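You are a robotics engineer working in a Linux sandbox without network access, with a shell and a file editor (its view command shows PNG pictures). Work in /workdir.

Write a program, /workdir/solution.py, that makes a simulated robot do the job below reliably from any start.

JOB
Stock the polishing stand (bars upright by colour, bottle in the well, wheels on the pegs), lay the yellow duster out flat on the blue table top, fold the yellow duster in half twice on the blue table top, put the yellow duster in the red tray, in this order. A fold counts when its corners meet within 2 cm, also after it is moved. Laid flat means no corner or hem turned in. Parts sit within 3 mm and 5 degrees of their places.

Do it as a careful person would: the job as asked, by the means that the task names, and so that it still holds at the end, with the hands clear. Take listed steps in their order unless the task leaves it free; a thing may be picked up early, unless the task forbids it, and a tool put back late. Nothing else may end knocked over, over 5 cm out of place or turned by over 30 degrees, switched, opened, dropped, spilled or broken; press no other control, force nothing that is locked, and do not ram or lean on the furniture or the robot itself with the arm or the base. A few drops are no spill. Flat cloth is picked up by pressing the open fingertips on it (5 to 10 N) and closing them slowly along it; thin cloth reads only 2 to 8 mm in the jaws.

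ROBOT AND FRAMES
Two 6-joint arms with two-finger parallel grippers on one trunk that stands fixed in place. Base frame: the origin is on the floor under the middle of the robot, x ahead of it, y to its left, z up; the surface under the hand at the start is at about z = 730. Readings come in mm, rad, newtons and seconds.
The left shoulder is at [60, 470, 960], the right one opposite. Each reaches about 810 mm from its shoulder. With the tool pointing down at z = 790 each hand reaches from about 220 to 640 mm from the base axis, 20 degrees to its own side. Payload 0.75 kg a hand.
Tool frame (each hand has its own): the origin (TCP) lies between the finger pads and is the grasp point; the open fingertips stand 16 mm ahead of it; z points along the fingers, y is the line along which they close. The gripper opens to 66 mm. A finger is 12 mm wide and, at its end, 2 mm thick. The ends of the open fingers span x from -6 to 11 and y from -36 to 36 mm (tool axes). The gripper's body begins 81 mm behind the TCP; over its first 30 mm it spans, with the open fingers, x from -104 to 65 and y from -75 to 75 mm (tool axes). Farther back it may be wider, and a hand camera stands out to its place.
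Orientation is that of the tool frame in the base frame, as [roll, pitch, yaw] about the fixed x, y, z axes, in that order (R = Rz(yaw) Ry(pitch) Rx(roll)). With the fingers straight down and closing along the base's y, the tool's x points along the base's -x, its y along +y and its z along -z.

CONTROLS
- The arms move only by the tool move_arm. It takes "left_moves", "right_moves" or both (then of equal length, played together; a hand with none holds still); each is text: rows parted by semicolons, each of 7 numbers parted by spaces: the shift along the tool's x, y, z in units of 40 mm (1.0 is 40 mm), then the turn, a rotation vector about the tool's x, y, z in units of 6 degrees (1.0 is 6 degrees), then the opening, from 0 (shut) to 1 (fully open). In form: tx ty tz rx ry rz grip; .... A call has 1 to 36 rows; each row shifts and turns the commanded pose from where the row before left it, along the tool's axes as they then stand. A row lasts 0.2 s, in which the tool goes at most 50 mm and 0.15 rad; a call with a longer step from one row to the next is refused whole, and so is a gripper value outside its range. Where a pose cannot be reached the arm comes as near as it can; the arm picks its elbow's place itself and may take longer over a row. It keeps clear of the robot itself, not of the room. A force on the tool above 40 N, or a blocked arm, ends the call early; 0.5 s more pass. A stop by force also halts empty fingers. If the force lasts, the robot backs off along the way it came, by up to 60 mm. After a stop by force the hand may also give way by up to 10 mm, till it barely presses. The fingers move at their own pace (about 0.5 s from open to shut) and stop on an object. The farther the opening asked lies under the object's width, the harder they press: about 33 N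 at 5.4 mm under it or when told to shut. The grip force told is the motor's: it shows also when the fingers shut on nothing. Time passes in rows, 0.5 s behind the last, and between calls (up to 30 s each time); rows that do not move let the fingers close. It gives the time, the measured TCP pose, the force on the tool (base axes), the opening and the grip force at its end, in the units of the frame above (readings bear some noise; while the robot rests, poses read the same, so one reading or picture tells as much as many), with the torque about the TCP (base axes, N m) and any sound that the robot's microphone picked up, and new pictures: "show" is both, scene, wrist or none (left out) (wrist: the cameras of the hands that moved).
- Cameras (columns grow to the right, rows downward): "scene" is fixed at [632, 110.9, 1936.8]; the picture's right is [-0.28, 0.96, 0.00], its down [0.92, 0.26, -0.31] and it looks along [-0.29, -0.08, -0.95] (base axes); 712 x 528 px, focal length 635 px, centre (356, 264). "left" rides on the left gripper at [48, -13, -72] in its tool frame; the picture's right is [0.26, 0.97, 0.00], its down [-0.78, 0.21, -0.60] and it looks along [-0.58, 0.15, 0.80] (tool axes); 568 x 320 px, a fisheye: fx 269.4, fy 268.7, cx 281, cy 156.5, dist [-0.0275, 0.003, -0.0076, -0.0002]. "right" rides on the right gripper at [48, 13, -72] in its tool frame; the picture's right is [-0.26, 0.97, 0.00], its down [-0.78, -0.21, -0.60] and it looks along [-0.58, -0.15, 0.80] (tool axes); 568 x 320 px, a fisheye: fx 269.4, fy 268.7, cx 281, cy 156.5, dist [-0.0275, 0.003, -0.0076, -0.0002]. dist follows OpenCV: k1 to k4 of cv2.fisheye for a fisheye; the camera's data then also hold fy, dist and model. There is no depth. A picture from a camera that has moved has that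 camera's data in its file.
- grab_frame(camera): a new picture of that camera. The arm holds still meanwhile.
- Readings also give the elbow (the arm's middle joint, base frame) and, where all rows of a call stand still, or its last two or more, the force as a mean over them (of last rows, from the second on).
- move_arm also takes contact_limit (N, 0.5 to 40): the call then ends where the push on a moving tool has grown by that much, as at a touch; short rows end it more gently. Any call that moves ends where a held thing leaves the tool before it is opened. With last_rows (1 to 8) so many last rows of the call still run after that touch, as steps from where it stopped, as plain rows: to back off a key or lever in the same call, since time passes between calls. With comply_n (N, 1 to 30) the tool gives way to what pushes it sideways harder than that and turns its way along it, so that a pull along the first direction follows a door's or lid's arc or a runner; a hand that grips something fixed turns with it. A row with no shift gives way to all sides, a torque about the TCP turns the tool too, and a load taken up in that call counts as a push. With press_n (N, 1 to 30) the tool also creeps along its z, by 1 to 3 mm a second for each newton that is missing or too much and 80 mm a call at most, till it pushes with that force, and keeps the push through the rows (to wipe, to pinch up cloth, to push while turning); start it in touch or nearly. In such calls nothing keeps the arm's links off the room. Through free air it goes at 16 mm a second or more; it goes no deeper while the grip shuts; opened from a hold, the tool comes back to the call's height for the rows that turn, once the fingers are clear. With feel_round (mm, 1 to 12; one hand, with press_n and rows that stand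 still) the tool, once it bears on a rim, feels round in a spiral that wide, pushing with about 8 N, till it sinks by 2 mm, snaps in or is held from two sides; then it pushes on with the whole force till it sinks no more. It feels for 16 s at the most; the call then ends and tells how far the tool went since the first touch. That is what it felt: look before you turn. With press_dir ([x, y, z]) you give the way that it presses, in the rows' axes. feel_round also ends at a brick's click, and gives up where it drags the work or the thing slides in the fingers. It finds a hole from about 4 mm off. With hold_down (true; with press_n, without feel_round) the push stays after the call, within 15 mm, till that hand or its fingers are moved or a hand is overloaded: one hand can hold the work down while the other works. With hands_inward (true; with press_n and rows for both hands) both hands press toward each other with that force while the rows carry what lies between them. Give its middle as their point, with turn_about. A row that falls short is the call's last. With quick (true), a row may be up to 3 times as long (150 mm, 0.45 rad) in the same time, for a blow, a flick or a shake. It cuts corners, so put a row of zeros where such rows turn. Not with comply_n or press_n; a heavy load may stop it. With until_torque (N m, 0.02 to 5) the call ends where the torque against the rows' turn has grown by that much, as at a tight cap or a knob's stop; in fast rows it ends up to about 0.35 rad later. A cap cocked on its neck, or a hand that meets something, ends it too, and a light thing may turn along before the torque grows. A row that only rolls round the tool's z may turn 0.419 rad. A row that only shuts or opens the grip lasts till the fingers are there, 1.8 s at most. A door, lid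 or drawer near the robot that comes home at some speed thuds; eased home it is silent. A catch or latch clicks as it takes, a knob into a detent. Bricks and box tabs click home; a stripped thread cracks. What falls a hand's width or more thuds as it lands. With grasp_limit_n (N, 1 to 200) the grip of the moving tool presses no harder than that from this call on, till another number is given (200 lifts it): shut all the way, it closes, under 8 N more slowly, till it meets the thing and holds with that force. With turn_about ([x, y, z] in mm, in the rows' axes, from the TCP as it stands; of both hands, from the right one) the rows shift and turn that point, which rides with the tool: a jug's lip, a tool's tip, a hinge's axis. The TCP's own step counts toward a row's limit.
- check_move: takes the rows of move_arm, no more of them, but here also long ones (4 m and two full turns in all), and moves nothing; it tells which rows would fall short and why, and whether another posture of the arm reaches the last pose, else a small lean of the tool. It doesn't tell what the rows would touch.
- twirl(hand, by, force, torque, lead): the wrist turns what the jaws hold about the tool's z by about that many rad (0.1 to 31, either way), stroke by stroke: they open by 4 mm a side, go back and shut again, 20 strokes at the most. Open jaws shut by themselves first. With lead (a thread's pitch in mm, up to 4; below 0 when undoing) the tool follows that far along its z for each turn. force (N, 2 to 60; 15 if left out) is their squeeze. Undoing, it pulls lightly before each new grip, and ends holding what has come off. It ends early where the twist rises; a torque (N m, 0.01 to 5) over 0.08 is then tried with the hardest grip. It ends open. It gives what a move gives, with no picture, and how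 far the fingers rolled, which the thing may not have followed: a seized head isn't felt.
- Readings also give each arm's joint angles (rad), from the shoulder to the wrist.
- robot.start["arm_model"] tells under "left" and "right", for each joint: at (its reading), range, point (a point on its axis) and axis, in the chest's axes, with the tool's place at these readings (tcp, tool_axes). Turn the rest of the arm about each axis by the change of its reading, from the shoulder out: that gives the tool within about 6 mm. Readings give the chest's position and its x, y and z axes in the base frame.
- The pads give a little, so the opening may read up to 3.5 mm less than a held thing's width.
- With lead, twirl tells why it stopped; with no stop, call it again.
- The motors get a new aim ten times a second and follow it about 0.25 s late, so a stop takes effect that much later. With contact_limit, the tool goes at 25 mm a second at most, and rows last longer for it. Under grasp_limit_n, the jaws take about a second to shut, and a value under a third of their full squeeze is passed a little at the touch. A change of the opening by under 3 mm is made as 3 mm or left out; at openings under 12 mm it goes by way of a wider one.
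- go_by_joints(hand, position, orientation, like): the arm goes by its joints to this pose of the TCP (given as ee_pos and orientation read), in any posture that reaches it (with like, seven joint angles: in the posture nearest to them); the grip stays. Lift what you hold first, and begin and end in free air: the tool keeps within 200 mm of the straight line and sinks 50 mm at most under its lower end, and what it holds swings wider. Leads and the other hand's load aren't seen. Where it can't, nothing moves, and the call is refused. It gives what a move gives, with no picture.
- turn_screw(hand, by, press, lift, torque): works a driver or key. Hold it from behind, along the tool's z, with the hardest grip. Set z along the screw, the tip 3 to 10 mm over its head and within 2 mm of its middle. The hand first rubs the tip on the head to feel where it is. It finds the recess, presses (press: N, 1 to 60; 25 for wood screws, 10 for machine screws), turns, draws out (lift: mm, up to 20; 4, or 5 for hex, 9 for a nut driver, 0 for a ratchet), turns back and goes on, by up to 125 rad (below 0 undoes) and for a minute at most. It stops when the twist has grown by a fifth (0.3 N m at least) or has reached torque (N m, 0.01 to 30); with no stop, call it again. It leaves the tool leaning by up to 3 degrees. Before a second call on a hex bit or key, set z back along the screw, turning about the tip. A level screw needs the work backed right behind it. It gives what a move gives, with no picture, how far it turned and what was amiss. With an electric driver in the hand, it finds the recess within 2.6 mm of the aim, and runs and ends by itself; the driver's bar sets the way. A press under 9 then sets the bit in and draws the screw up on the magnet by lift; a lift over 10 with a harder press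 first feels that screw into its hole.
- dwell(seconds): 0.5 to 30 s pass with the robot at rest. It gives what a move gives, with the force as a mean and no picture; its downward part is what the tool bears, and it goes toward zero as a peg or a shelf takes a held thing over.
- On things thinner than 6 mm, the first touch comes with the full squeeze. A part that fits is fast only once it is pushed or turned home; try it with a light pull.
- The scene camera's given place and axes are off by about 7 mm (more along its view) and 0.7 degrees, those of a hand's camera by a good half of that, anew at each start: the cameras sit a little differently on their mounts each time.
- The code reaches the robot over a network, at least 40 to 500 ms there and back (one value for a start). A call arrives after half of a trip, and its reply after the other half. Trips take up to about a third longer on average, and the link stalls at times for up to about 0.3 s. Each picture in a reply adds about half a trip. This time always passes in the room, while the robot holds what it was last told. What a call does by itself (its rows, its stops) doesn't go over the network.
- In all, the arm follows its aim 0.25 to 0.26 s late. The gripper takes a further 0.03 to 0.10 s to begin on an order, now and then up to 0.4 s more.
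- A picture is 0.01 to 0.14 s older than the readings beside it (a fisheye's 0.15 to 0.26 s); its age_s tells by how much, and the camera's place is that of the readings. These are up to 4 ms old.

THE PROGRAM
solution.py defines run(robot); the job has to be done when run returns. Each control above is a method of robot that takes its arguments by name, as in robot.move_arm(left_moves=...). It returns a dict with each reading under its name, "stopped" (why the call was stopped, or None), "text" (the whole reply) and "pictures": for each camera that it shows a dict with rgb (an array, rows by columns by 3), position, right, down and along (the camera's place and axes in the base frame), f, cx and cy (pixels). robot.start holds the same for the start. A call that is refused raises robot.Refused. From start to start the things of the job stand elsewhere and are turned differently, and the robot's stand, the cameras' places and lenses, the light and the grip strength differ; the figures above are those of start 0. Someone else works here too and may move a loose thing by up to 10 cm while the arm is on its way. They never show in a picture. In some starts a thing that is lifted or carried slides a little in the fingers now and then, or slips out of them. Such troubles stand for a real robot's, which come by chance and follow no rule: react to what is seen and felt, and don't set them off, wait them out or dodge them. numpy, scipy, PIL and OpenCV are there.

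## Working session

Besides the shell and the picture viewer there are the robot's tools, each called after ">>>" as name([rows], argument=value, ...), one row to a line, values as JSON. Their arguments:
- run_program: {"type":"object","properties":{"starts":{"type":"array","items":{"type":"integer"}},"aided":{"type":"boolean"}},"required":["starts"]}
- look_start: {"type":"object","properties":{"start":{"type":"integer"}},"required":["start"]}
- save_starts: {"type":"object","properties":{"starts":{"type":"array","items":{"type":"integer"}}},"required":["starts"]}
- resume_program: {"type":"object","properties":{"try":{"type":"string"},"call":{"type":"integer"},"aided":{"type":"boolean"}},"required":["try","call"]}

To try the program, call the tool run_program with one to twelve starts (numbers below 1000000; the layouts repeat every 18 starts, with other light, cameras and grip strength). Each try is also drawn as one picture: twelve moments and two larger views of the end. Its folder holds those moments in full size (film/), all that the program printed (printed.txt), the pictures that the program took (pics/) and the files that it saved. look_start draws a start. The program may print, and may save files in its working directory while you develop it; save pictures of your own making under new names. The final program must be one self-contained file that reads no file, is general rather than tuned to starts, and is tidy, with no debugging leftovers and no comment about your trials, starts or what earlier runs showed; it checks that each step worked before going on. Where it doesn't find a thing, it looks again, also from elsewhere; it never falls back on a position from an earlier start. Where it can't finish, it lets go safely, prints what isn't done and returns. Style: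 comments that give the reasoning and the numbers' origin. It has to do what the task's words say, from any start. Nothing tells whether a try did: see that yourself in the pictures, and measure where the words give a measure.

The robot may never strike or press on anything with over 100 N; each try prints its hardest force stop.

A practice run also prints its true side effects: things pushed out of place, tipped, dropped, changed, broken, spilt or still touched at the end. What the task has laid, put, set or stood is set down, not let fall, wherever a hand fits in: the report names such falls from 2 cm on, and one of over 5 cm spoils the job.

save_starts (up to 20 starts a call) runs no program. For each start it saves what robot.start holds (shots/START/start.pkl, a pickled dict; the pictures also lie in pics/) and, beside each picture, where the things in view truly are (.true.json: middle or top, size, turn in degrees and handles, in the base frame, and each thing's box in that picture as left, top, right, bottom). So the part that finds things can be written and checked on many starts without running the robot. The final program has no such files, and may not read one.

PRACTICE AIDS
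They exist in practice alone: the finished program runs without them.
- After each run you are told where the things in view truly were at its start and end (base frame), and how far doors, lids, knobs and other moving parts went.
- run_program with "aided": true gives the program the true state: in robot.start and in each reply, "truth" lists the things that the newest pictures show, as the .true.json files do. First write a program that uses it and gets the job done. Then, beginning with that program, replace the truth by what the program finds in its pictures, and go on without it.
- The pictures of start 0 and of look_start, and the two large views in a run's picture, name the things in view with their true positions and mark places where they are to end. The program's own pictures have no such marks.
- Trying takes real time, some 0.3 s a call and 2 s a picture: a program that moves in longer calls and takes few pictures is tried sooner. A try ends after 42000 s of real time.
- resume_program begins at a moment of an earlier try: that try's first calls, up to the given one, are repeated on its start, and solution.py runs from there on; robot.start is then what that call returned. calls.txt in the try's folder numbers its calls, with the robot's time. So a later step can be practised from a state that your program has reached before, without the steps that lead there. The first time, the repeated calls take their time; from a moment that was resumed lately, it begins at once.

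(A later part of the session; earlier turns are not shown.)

View /workdir/v/a.png

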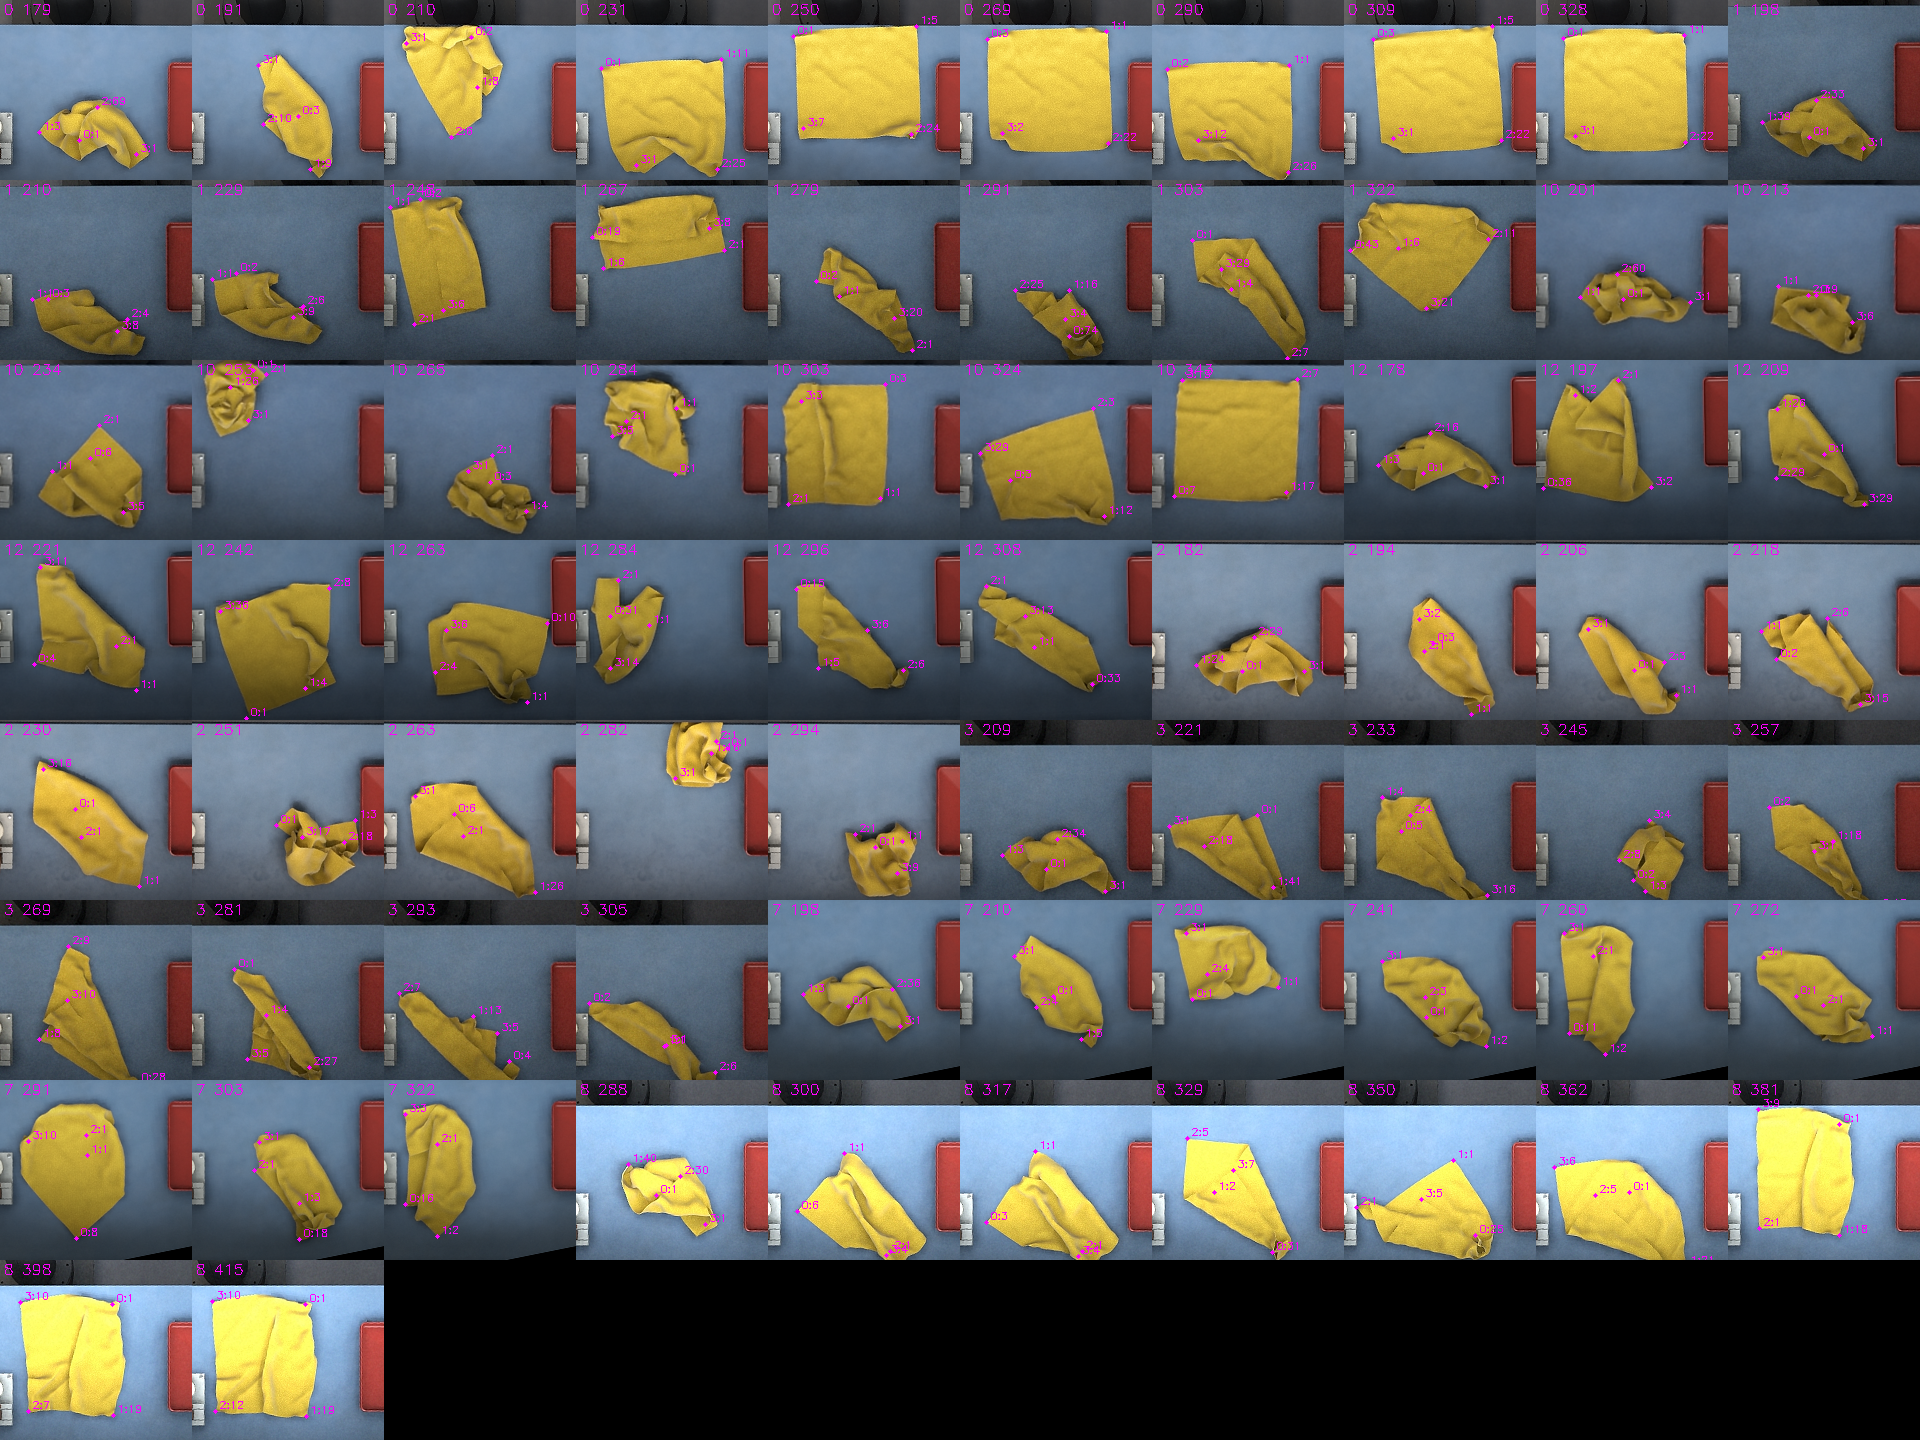

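```bash
cd /workdir && cat > dev/main_h1.py <<'E'
def rows_to(arm, poses):
    p, R, out = arm.read_pose.p, arm.aim_R, []
    for pose in poses:
        out.append(' '.join('%.4f' % v for v in [*(R.T @ (pose.p - p) / 40), *(R.T @ rotvec(pose.R @ R.T) / (6 * DEG)), 0.5]))
        p, R = pose.p, pose.R
    return ';'.join(out)
def run(robot):
    w = restore(Folder, robot, resumed(robot)); rng = np.random.default_rng(1); data = []
    L, R = w.arms
    while len(data) < 400:
        near = np.array([rng.uniform(265, 320), rng.uniform(-100, 130)]); a = rng.uniform(-30, 30) * DEG
        far = near + 262 * np.array([np.cos(a), np.sin(a)])
        spots = (near, far) if rng.random() < 0.5 else (far, near)
        poses = [tips_at(at(s, 25), a + rng.integers(4) * np.pi / 2, rng.uniform(-36, 36) * DEG) for s in spots]
        if min(arm.room(p) for arm, p in zip(w.arms, poses)) < 0.03 or w.obstacles().clearance(np.vstack([p(hand_points(32)) for p in poses])) < 0: continue
        if hands_gaps(poses[:1], poses[1:]).min() < 15: continue
        paths = []
        for arm, p in zip(w.arms, poses):
            q0, q1 = arm.q, arm.solve(p.raised(60))
            paths.append([arm.forward(q0 + t * (q1 - q0)) for t in (0.25, 0.5, 0.75, 1)] + [p])
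        try: r = robot.check_move(left_moves=rows_to(L, paths[0]), right_moves=rows_to(R, paths[1]))['text']
        except robot.Refused as e: r = 'REF ' + str(e)
        data.append(([(p.p, p.R) for p in poses], r))
        if len(data) < 4: note(r)
    pickle.dump(data, open('gaps.pkl', 'wb'))
E
./b.sh main_h1; cat dev/resume.txt
```

```text
013_start0/ck199.pkl
013_start1/ck179.pkl
013_start3/ck207.pkl
013_start7/ck196.pkl
016_start0/ck229.pkl
019_start4/ck218.pkl
020_start4/ck240.pkl
021_start4/ck274.pkl
021_start4/ck260.pkl
030_start0/ck269.pkl
```

>>> resume_program(try="030_start0", call=269, aided=true)

```text
start 0: the program ran to its end; ended at 860 s after 400 calls; force stops 0; side effects: none; picture: runs/037_start0/film.png
truly, at the start (base frame, mm): compound bar middle [380.0, -221.0, 766.0], turned -118.0 degrees; compound bar middle [386.0, -277.0, 766.0], turned 44.0 degrees; compound bar middle [316.0, 28.0, 766.0], turned 109.0 degrees; felt wheel middle [332.0, -69.0, 739.0], turned 58.0 degrees; felt wheel middle [305.0, -216.0, 739.0], turned 76.0 degrees; felt wheel middle [303.0, -331.0, 739.0], turned 110.0 degrees; polish bottle middle [433.0, -381.0, 770.0], turned -48.0 degrees; yellow duster middle [505.0, 97.0, 750.0], its own corners [[527.0, 59.0, 731.0], [508.0, -37.0, 733.0], [458.0, 104.0, 799.0], [561.0, 197.0, 731.0]], 30% lying open; blue table top top [493.0, 80.0, 730.0], turned 90.0 degrees; red tray top [450.0, 375.0, 734.0], turned 90.0 degrees; red tray middle [450.0, 375.0, 742.0], turned -90.0 degrees
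truly, at the end (base frame, mm): compound bar middle [562.0, -142.0, 774.0], turned -91.0 degrees; compound bar middle [563.0, -201.0, 774.0], turned 90.0 degrees; compound bar middle [562.0, -262.0, 774.0], turned 89.0 degrees; felt wheel middle [501.0, -146.0, 747.0], turned 20.0 degrees; felt wheel middle [500.0, -314.0, 747.0], turned 46.0 degrees; felt wheel middle [500.0, -230.0, 747.0], turned 102.0 degrees; polish bottle middle [561.0, -330.0, 778.0], turned 3.0 degrees; yellow duster middle [407.0, 83.0, 732.0], its own corners [[285.0, -66.0, 733.0], [266.0, 220.0, 731.0], [537.0, 224.0, 752.0], [510.0, -28.0, 732.0]], 96% lying open; blue table top top [493.0, 80.0, 730.0], turned 90.0 degrees; red tray top [450.0, 375.0, 734.0], turned 90.0 degrees; brown spares box left lid wing middle [332.0, -685.0, 731.0], turned to 0.0 degrees (shut 90.0, open 0.0); white tray middle [192.0, 682.0, 740.0], turned 0.0 degrees; brown spares box left back ear middle [322.0, -795.0, 731.0], turned to 0.0 degrees (shut 90.0, open 0.0); brown spares box lid middle [428.0, -688.0, 731.0], turned to 0.0 degrees (shut 90.0, open 0.0); brown spares box lid flap middle [428.0, -587.0, 731.0], turned to 0.0 degrees (shut 90.0, open 0.0); clothes brush middle [202.0, 870.0, 778.0], turned 14.0 degrees
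truly, parts that move: brown spares box left lid wing turns from 90 (shut) to 0 (open) degrees: 0 at the start, 0 to 0 on the way, 0 at the end; brown spares box left back ear turns from 90 (shut) to 0 (open) degrees: 0 at the start, 0 to 0 on the way, 0 at the end; brown spares box lid turns from 90 (shut) to 0 (open) degrees: 0 at the start, 0 to 0 on the way, 0 at the end; brown spares box lid flap turns from 90 (shut) to 0 (open) degrees: 0 at the start, 0 to 0 on the way, 0 at the end
```

```bash
cd /workdir && head -20 runs/037_start0/out.txt | cut -c1-400; cat > dev/t24.py <<'E'
from dry import *
import re
w=restore('/workdir/runs/030_start0/ck269.pkl')
data=pickle.load(open('/workdir/runs/037_start0/gaps.pkl','rb'))
def pts(a,b): return a+np.linspace(0,1,20)[:,None]*(b-a)
rows=[]
for poses,t in data:
    ps=[Pose(*p) for p in poses]
    segs=[(*arm.joints_at(arm.solve(p)),p.p) for arm,p in zip(w.arms,ps)]
    d=[norm(pts(segs[0][i],segs[0][i+1])[:,None]-pts(segs[1][j],segs[1][j+1])).min() for i in (0,1) for j in (0,1)]
    # body boxes against forearm axes
    b=min(norm(pts(*segs[k][:2])[:,None]-ps[1-k](HAND_BODY)).min() for k in (0,1))
    bad5='other arm' in t and re.search(r'row 5[^;\n]*other arm',t) is not None
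    rows.append((min(d[:3]),d[3],b,'other arm' in t,bad5,'body' in t))
r=np.array(rows,float)
for lo in range(60,260,15):
    m=(r[:,0]>=lo)&(r[:,0]<lo+15); print(lo,m.sum(),r[m,3].sum(),r[m,4].sum(),r[m,5].sum())
print()
for lo in range(0,200,15):
    m=(r[:,2]>=lo)&(r[:,2]<lo+15); print(lo,m.sum(),r[m,3].sum(),r[m,4].sum(),r[m,5].sum())
print([t for p,t in data if 'other arm' in t][:4])
print([t for p,t in data if 'body' in t][:2])
E
cd dev; python3 t24.py
```

```text
[0 0s 0w] resumed /workdir/runs/030_start0/ck269.pkl 0.37
[269 0s 1w] every row is in reach
[269 0s 1w] every row is in reach
[269 0s 2w] every row is in reach
60 0 0.0 0.0 0.0
75 1 1.0 0.0 0.0
90 0 0.0 0.0 0.0
105 3 0.0 0.0 0.0
120 2 0.0 0.0 0.0
135 9 0.0 0.0 0.0
150 19 0.0 0.0 0.0
165 18 0.0 0.0 0.0
180 19 0.0 0.0 0.0
195 31 0.0 0.0 0.0
210 35 0.0 0.0 0.0
225 36 0.0 0.0 0.0
240 53 0.0 0.0 0.0
255 45 0.0 0.0 0.0

0 0 0.0 0.0 0.0
15 0 0.0 0.0 0.0
30 0 0.0 0.0 0.0
45 1 0.0 0.0 0.0
60 3 0.0 0.0 0.0
75 15 1.0 0.0 0.0
90 23 0.0 0.0 0.0
105 30 0.0 0.0 0.0
120 23 0.0 0.0 0.0
135 36 0.0 0.0 0.0
150 46 0.0 0.0 0.0
165 62 0.0 0.0 0.0
180 59 0.0 0.0 0.0
195 81 0.0 0.0 0.0
['left hand would fall short: row 4, 5 (row 4: the arm would meet the other arm; short by 103.0 mm and 0.105 rad; another posture of the arm reaches the last pose)']
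[]
```

```bash
cd /workdir && cat > dev/main_h1.py <<'E'
def rows_to(arm, poses):
    p, R, out = arm.read_pose.p, arm.aim_R, []
    for pose in poses:
        out.append(' '.join('%.4f' % v for v in [*(R.T @ (pose.p - p) / 40), *(R.T @ rotvec(pose.R @ R.T) / (6 * DEG)), 0.5]))
        p, R = pose.p, pose.R
    return ';'.join(out)
def ask(w, robot, poses):
    paths = []
    for arm, p in zip(w.arms, poses):
        q0, q1 = arm.q, arm.solve(p)
        paths.append([arm.forward(q0 + t * (q1 - q0)) for t in (0.25, 0.5, 0.75, 1)])
    try: return robot.check_move(left_moves=rows_to(w.left, paths[0]), right_moves=rows_to(w.right, paths[1]))['text']
    except robot.Refused as e: return 'REF ' + str(e)
def run(robot):
    w = restore(Folder, robot, resumed(robot)); rng = np.random.default_rng(1); data = []
    L, R = w.arms
    for h in (3, 40, 75, 115, 155, 205):
        note(h, ask(w, robot, [tips_at(at((534, 54), 3), -9.4 * DEG, 18 * DEG), tips_at(at((278, 52), h), 0, 0)]))
    while len(data) < 400:
        near = np.array([rng.uniform(265, 320), rng.uniform(-100, 130)]); a = rng.uniform(-30, 30) * DEG
        far = near + 262 * np.array([np.cos(a), np.sin(a)])
        spots = (near, far) if rng.random() < 0.5 else (far, near)
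        hs = rng.permutation([25, rng.uniform(25, 160)])
        poses = [tips_at(at(s, h), a + rng.integers(4) * np.pi / 2, rng.uniform(-36, 36) * DEG) for s, h in zip(spots, hs)]
        if min(arm.room(p) for arm, p in zip(w.arms, poses)) < 0.03 or w.obstacles().clearance(np.vstack([p(hand_points(32)) for p in poses])) < 0: continue
        if hands_gaps(poses[:1], poses[1:]).min() < 15: continue
        P = [np.vstack([np.linspace(*arm.joints_at(arm.solve(p)), 12), np.linspace(arm.joints_at(arm.solve(p))[1], p.p, 8)]) for arm, p in zip(w.arms, poses)]
        if norm(P[0][:, None] - P[1]).min() > 170: continue
        data.append(([(p.p, p.R) for p in poses], ask(w, robot, poses)))
    pickle.dump(data, open('gaps.pkl', 'wb'))
    note('now real')
    w.fly(L, tips_at(at((534, 54), 25), -9.4 * DEG, 18 * DEG)); note(w.robot.last['left_joint angles'], w.robot.last['left_elbow'], L.joints_at(L.q))
    w.fly(R, tips_at(at((278, 52), 75), 0, 0)); note(w.robot.last['right_joint angles'], w.robot.last['right_elbow'], R.joints_at(R.q), tips(R)); w.look()
E
./b.sh main_h1; sed -i 's/037_start0/038_start0/' dev/t24.py
```

```text
(no output)
```

>>> resume_program(try="030_start0", call=269, aided=true)

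```text
start 0: the program ran to its end; ended at 900 s after 409 calls; force stops 0; side effects: none; picture: runs/038_start0/film.png
truly, at the start (base frame, mm): compound bar middle [380.0, -221.0, 766.0], turned -118.0 degrees; compound bar middle [386.0, -277.0, 766.0], turned 44.0 degrees; compound bar middle [316.0, 28.0, 766.0], turned 109.0 degrees; felt wheel middle [332.0, -69.0, 739.0], turned 58.0 degrees; felt wheel middle [305.0, -216.0, 739.0], turned 76.0 degrees; felt wheel middle [303.0, -331.0, 739.0], turned 110.0 degrees; polish bottle middle [433.0, -381.0, 770.0], turned -48.0 degrees; yellow duster middle [505.0, 97.0, 750.0], its own corners [[527.0, 59.0, 731.0], [508.0, -37.0, 733.0], [458.0, 104.0, 799.0], [561.0, 197.0, 731.0]], 30% lying open; blue table top top [493.0, 80.0, 730.0], turned 90.0 degrees; red tray top [450.0, 375.0, 734.0], turned 90.0 degrees; red tray middle [450.0, 375.0, 742.0], turned -90.0 degrees
truly, at the end (base frame, mm): compound bar middle [562.0, -142.0, 774.0], turned -91.0 degrees; compound bar middle [563.0, -201.0, 774.0], turned 90.0 degrees; compound bar middle [562.0, -262.0, 774.0], turned 89.0 degrees; felt wheel middle [501.0, -146.0, 747.0], turned 20.0 degrees; felt wheel middle [500.0, -314.0, 747.0], turned 46.0 degrees; felt wheel middle [500.0, -230.0, 747.0], turned 102.0 degrees; polish bottle middle [561.0, -330.0, 778.0], turned 3.0 degrees; yellow duster middle [407.0, 83.0, 732.0], its own corners [[285.0, -66.0, 733.0], [266.0, 220.0, 731.0], [537.0, 224.0, 752.0], [510.0, -28.0, 732.0]], 96% lying open; red tray top [450.0, 375.0, 734.0], turned 90.0 degrees; red tray middle [450.0, 375.0, 742.0], turned -90.0 degrees
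truly, parts that move: brown spares box left lid wing turns from 90 (shut) to 0 (open) degrees: 0 at the start, 0 to 0 on the way, 0 at the end; brown spares box left back ear turns from 90 (shut) to 0 (open) degrees: 0 at the start, 0 to 0 on the way, 0 at the end; brown spares box lid turns from 90 (shut) to 0 (open) degrees: 0 at the start, 0 to 0 on the way, 0 at the end; brown spares box lid flap turns from 90 (shut) to 0 (open) degrees: 0 at the start, 0 to 0 on the way, 0 at the end; brown spares box back wall turns from 90 (shut) to 0 (open) degrees: -0 at the start, -0 to -0 on the way, -0 at the end
```

```bash
cd /workdir && cut -c1-300 runs/038_start0/out.txt; cd dev; python3 t24.py | cut -c1-600
```

```text
[0 0s 0w] resumed /workdir/runs/030_start0/ck269.pkl 0.37
[269 0s 1w] 3 every row is in reach
[269 0s 1w] 40 every row is in reach
[269 0s 2w] 75 left hand would fall short: row 4 (row 4: the arm would meet the other arm; short by 10.0 mm and 0.0 rad; another posture of the arm reaches the last pose)
[269 0s 2w] 115 every row is in reach
[269 0s 2w] 155 every row is in reach
[269 0s 3w] 205 every row is in reach
[269 0s 229w] now real
[270 893s 233w] [0.775, 1.075, 0.0, 0.82, -0.222, 1.023, 0.744] [269.1, 265.9, 1049.9] (array([ 266. ,  264. , 1053.2]), array([467.1,  63. , 957.6]))
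[271 899s 237w] TEXT right hand out of reach, approached as far as the arm can: row 22 (row 22: the arm would meet the other arm; short by 10.0 mm and 0.0 rad)
[271 899s 237w] [1.148, 0.895, 0.0, 0.906, -0.054, 1.347, 1.126] [171.1, -221.9, 1101.0] (array([ 174.3, -224.3, 1101.6]), array([ 297.6,   40.7, 1033.2])) [296.9  31.2 817.7]
60 0 0.0 0.0 0.0
75 0 0.0 0.0 0.0
90 4 0.0 0.0 0.0
105 16 5.0 0.0 0.0
120 58 3.0 0.0 0.0
135 94 3.0 0.0 0.0
150 153 0.0 0.0 0.0
165 75 1.0 0.0 0.0
180 0 0.0 0.0 0.0
195 0 0.0 0.0 0.0
210 0 0.0 0.0 0.0
225 0 0.0 0.0 0.0
240 0 0.0 0.0 0.0
255 0 0.0 0.0 0.0

0 5 3.0 0.0 0.0
15 23 4.0 0.0 0.0
30 24 2.0 0.0 0.0
45 35 2.0 0.0 0.0
60 50 1.0 0.0 0.0
75 58 0.0 0.0 0.0
90 79 0.0 0.0 0.0
105 81 0.0 0.0 0.0
120 37 0.0 0.0 0.0
135 7 0.0 0.0 0.0
150 1 0.0 0.0 0.0
165 0 0.0 0.0 0.0
180 0 0.0 0.0 0.0
195 0 0.0 0.0 0.0
['left hand would fall short: row 4 (row 4: the arm would meet the other arm; short by 8.0 mm and 0.0 rad; another posture of the arm reaches the last pose)', 'left hand would fall short: row 4 (row 4: the arm would meet the other arm; short by 45.0 mm and 0.192 rad; another posture of the arm reaches the last pose)\nright hand would fall short: row 4 (row 4: the arm would meet the other arm; short by 33.0 mm and 0.052 rad; another posture of the arm reaches the last pose)', 'left hand would fall short: row 4 (row 4: the arm would meet the other arm; short by 6.0 mm and 0.017 rad; another post
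[]
```

```bash
cd /workdir
cat > dev/t25.py <<'E'
from dry import *
class C:
    def nearest(s,p): return p
class K: pass
for name,As in (('030_start3/ck209',[(300,130),(330,130),(330,170),(400,150)]),('030_start12/ck178',[(300,-110),(330,-110),(400,-50)])):
    w=restore('/workdir/runs/%s.pkl'%name); print(name,w.bed,w.farthest)
    for A in As:
        for L in (100,130,170):
            s=''
            for ang in range(-90,136,15):
                k=K(); k.point=np.array(A,float); h=Hem(k,k.point+L*rot_z(ang*DEG)[:2,0],1 if ang<20 else -1,False)
                g=w.hem_grip(C(),h,False)
                s+=' %4d:%s'%(ang,'-' if not g else 'l' if norm(g[0](PINCH)[:2]-k.point)<40 else 'r')
            print(A,L,s,flush=True)
E
cd dev; time python3 t25.py
```

```text
030_start3/ck209 [413.8 231.7] 681.8230071630476
(300, 130) 100   -90:l  -75:l  -60:-  -45:-  -30:-  -15:-    0:-   15:-   30:-   45:r   60:r   75:r   90:r  105:-  120:-  135:-
(300, 130) 130   -90:l  -75:l  -60:l  -45:l  -30:-  -15:-    0:-   15:r   30:r   45:r   60:r   75:r   90:r  105:r  120:-  135:-
(300, 130) 170   -90:l  -75:l  -60:l  -45:l  -30:l  -15:r    0:r   15:r   30:r   45:r   60:r   75:r   90:r  105:r  120:-  135:-
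(330, 130) 100   -90:l  -75:l  -60:-  -45:-  -30:-  -15:-    0:-   15:-   30:r   45:r   60:r   75:r   90:r  105:-  120:-  135:-
(330, 130) 130   -90:l  -75:l  -60:l  -45:l  -30:-  -15:-    0:-   15:-   30:r   45:r   60:r   75:r   90:r  105:-  120:-  135:-
(330, 130) 170   -90:l  -75:l  -60:l  -45:l  -30:-  -15:r    0:r   15:-   30:r   45:r   60:r   75:r   90:r  105:-  120:-  135:r
(330, 170) 100   -90:l  -75:l  -60:-  -45:-  -30:-  -15:-    0:-   15:-   30:-   45:-   60:-   75:-   90:-  105:-  120:-  135:-
(330, 170) 130   -90:l  -75:l  -60:l  -45:-  -30:-  -15:-    0:-   15:-   30:-   45:-   60:-   75:-   90:-  105:-  120:-  135:-
(330, 170) 170   -90:l  -75:l  -60:l  -45:l  -30:-  -15:-    0:-   15:-   30:-   45:-   60:-   75:-   90:-  105:-  120:-  135:-
(400, 150) 100   -90:l  -75:l  -60:-  -45:-  -30:-  -15:-    0:-   15:-   30:-   45:-   60:-   75:-   90:-  105:-  120:-  135:-
(400, 150) 130   -90:l  -75:l  -60:-  -45:-  -30:-  -15:-    0:-   15:-   30:-   45:-   60:-   75:-   90:-  105:-  120:-  135:-
(400, 150) 170   -90:l  -75:l  -60:-  -45:-  -30:-  -15:-    0:-   15:-   30:-   45:-   60:-   75:-   90:-  105:-  120:-  135:-
030_start12/ck178 [400.   31.7] 592.0070988957464
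(300, -110) 100   -90:l  -75:-  -60:-  -45:-  -30:-  -15:-    0:-   15:-   30:-   45:-   60:-   75:-   90:r  105:-  120:-  135:-
(300, -110) 130   -90:l  -75:l  -60:-  -45:-  -30:-  -15:-    0:-   15:-   30:-   45:-   60:-   75:r   90:r  105:r  120:r  135:-
(300, -110) 170   -90:l  -75:l  -60:-  -45:-  -30:-  -15:-    0:l   15:r   30:r   45:r   60:r   75:r   90:r  105:r  120:r  135:-
(330, -110) 100   -90:-  -75:-  -60:-  -45:-  -30:-  -15:-    0:-   15:-   30:-   45:-   60:-   75:r   90:r  105:-  120:-  135:-
(330, -110) 130   -90:l  -75:-  -60:-  -45:-  -30:-  -15:-    0:-   15:-   30:r   45:-   60:r   75:r   90:r  105:r  120:r  135:-
(330, -110) 170   -90:l  -75:-  -60:-  -45:-  -30:-  -15:-    0:-   15:r   30:r   45:r   60:r   75:r   90:r  105:r  120:r  135:r
(400, -50) 100   -90:-  -75:-  -60:-  -45:-  -30:-  -15:-    0:-   15:-   30:-   45:-   60:-   75:r   90:r  105:r  120:-  135:-
(400, -50) 130   -90:-  -75:-  -60:-  -45:-  -30:-  -15:-    0:-   15:-   30:-   45:-   60:-   75:r   90:r  105:r  120:r  135:r
(400, -50) 170   -90:-  -75:-  -60:-  -45:-  -30:-  -15:-    0:-   15:-   30:-   45:r   60:r   75:r   90:r  105:r  120:r  135:r
real	2m1.132s
user	1m59.230s
sys	0m0.127s
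```

```bash
cd /workdir && cp -r src src_old4
python3 - <<'E'
import re
p='src/60_hands.py'; s=open(p).read()
s=s.replace('''def paced(stations, speed):''','''def forearm_gap(arm, pose, other):
    """How near the other hand, at its pose, is to the axis of this arm's forearm."""
    return norm(np.linspace(*arm.joints_at(arm.solve(pose)), 12)[:, None] - other(HAND_BODY)).min()


def paced(stations, speed):''')
s=s.replace('''        i, k = np.unravel_index(totals.argmin(), totals.shape)
        return (totals[i, k], lefts[i], rights[k]) if totals[i, k] < 50 and abs(turn) < 112 * DEG else None
''','''        for i, k in zip(*np.unravel_index(totals.argsort(axis=None), totals.shape)):
            if totals[i, k] > 50 or abs(turn) > 112 * DEG:
                return None
            # Closer than 65 mm the robot takes the arms to meet.
            if min(forearm_gap(self.left, lefts[i], rights[k]), forearm_gap(self.right, rights[k], lefts[i])) > 70:
                return totals[i, k], lefts[i], rights[k]
        return None
''')
s=s.replace('''        """Pinch at both poses, the farther one first. Returns how far apart the fingertips are."""''','''        """Pinch at both poses, the nearer one first, since the other arm reaches over it. Returns their distance."""''')
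s=s.replace('key=lambda pair: -pair[1].p[0]','key=lambda pair: pair[1].p[0]')
old=s[s.index('    def pinch(self, arm, pose'):s.index('    def let_go')]
new='''    def touch(self, arm, pose, span, force):
        """Come down on the table at a pose, the fingers `span` apart."""
        if pose is None:
            raise Lost
        self.fly(arm, hovering(pose, 75), opening=span)
        self.go(arm, hovering(pose, 18), speed=15)
        self.play({arm: [pose.raised(9)]})
        self.press(arm, force, 8)
        note("pressed", arm.name, tips(arm), arm.pose.p - pose.p, arm.force, "heading", heading_of(pose) / DEG, "lean", np.arccos(min(1, -pose.R[2, 2])) / DEG)

    def stroke(self, arm, path, widths, force):
        """Go through a path on the table while the fingertips keep pressing."""
        self.play({arm: path}, {arm: widths}, pressing=True, press_n=force, press_dir=list(arm.aim_R.T @ -UP), grasp_limit_n=200)

    def pinch(self, arm, pose, span=SPAN, shift=(0.0, 0.0)):
        """Press the open fingertips on the table at a pose and close them, going by `shift` meanwhile."""
        self.touch(arm, pose, span, PRESS)
        widths = np.r_[np.linspace(span, 13, int(span / 6) - 1)[1:], 0, 0]       # the jaws take no small steps under 12 mm
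        self.stroke(arm, [arm.pose.moved(np.r_[shift, 0] * (1 - width / span)) for width in widths], widths, PRESS)
        note("pinched", arm.name, arm.pose.p - pose.p, arm.force, arm.width)
        self.check_hold(arm)

'''
s=s.replace(old,new)
open(p,'w').write(s)
E
sed -n 1,60p src/20_vision.py | head -5; grep -n "TRAY" src/40_parts.py | head
```

```text
# ---------------------------------------------------------------- cameras and edge fitting

class Lens:
    """Maps between a camera's own frame and its pixels (pinhole, or OpenCV's fisheye)."""

12:TRAY_HALF, TRAY_RIM, TRAY_FLOOR = 105.0, 25.0, 4.0
13:TRAY = box_points(-TRAY_HALF, TRAY_HALF, -TRAY_HALF, TRAY_HALF, 0, TRAY_RIM)
171:                fits = [outline.fit(TRAY, lambda v: on_table(x + v[0], y + v[1], yaw + v[2]), (40, 40, 1.0))
173:                best = max(fits, key=lambda pose: outline.match(pose(TRAY)))
174:                if outline.match(best(TRAY)) > 0.85:
185:        for body in [part.points for part in self.seated] + [self.tray(TRAY)]:
```

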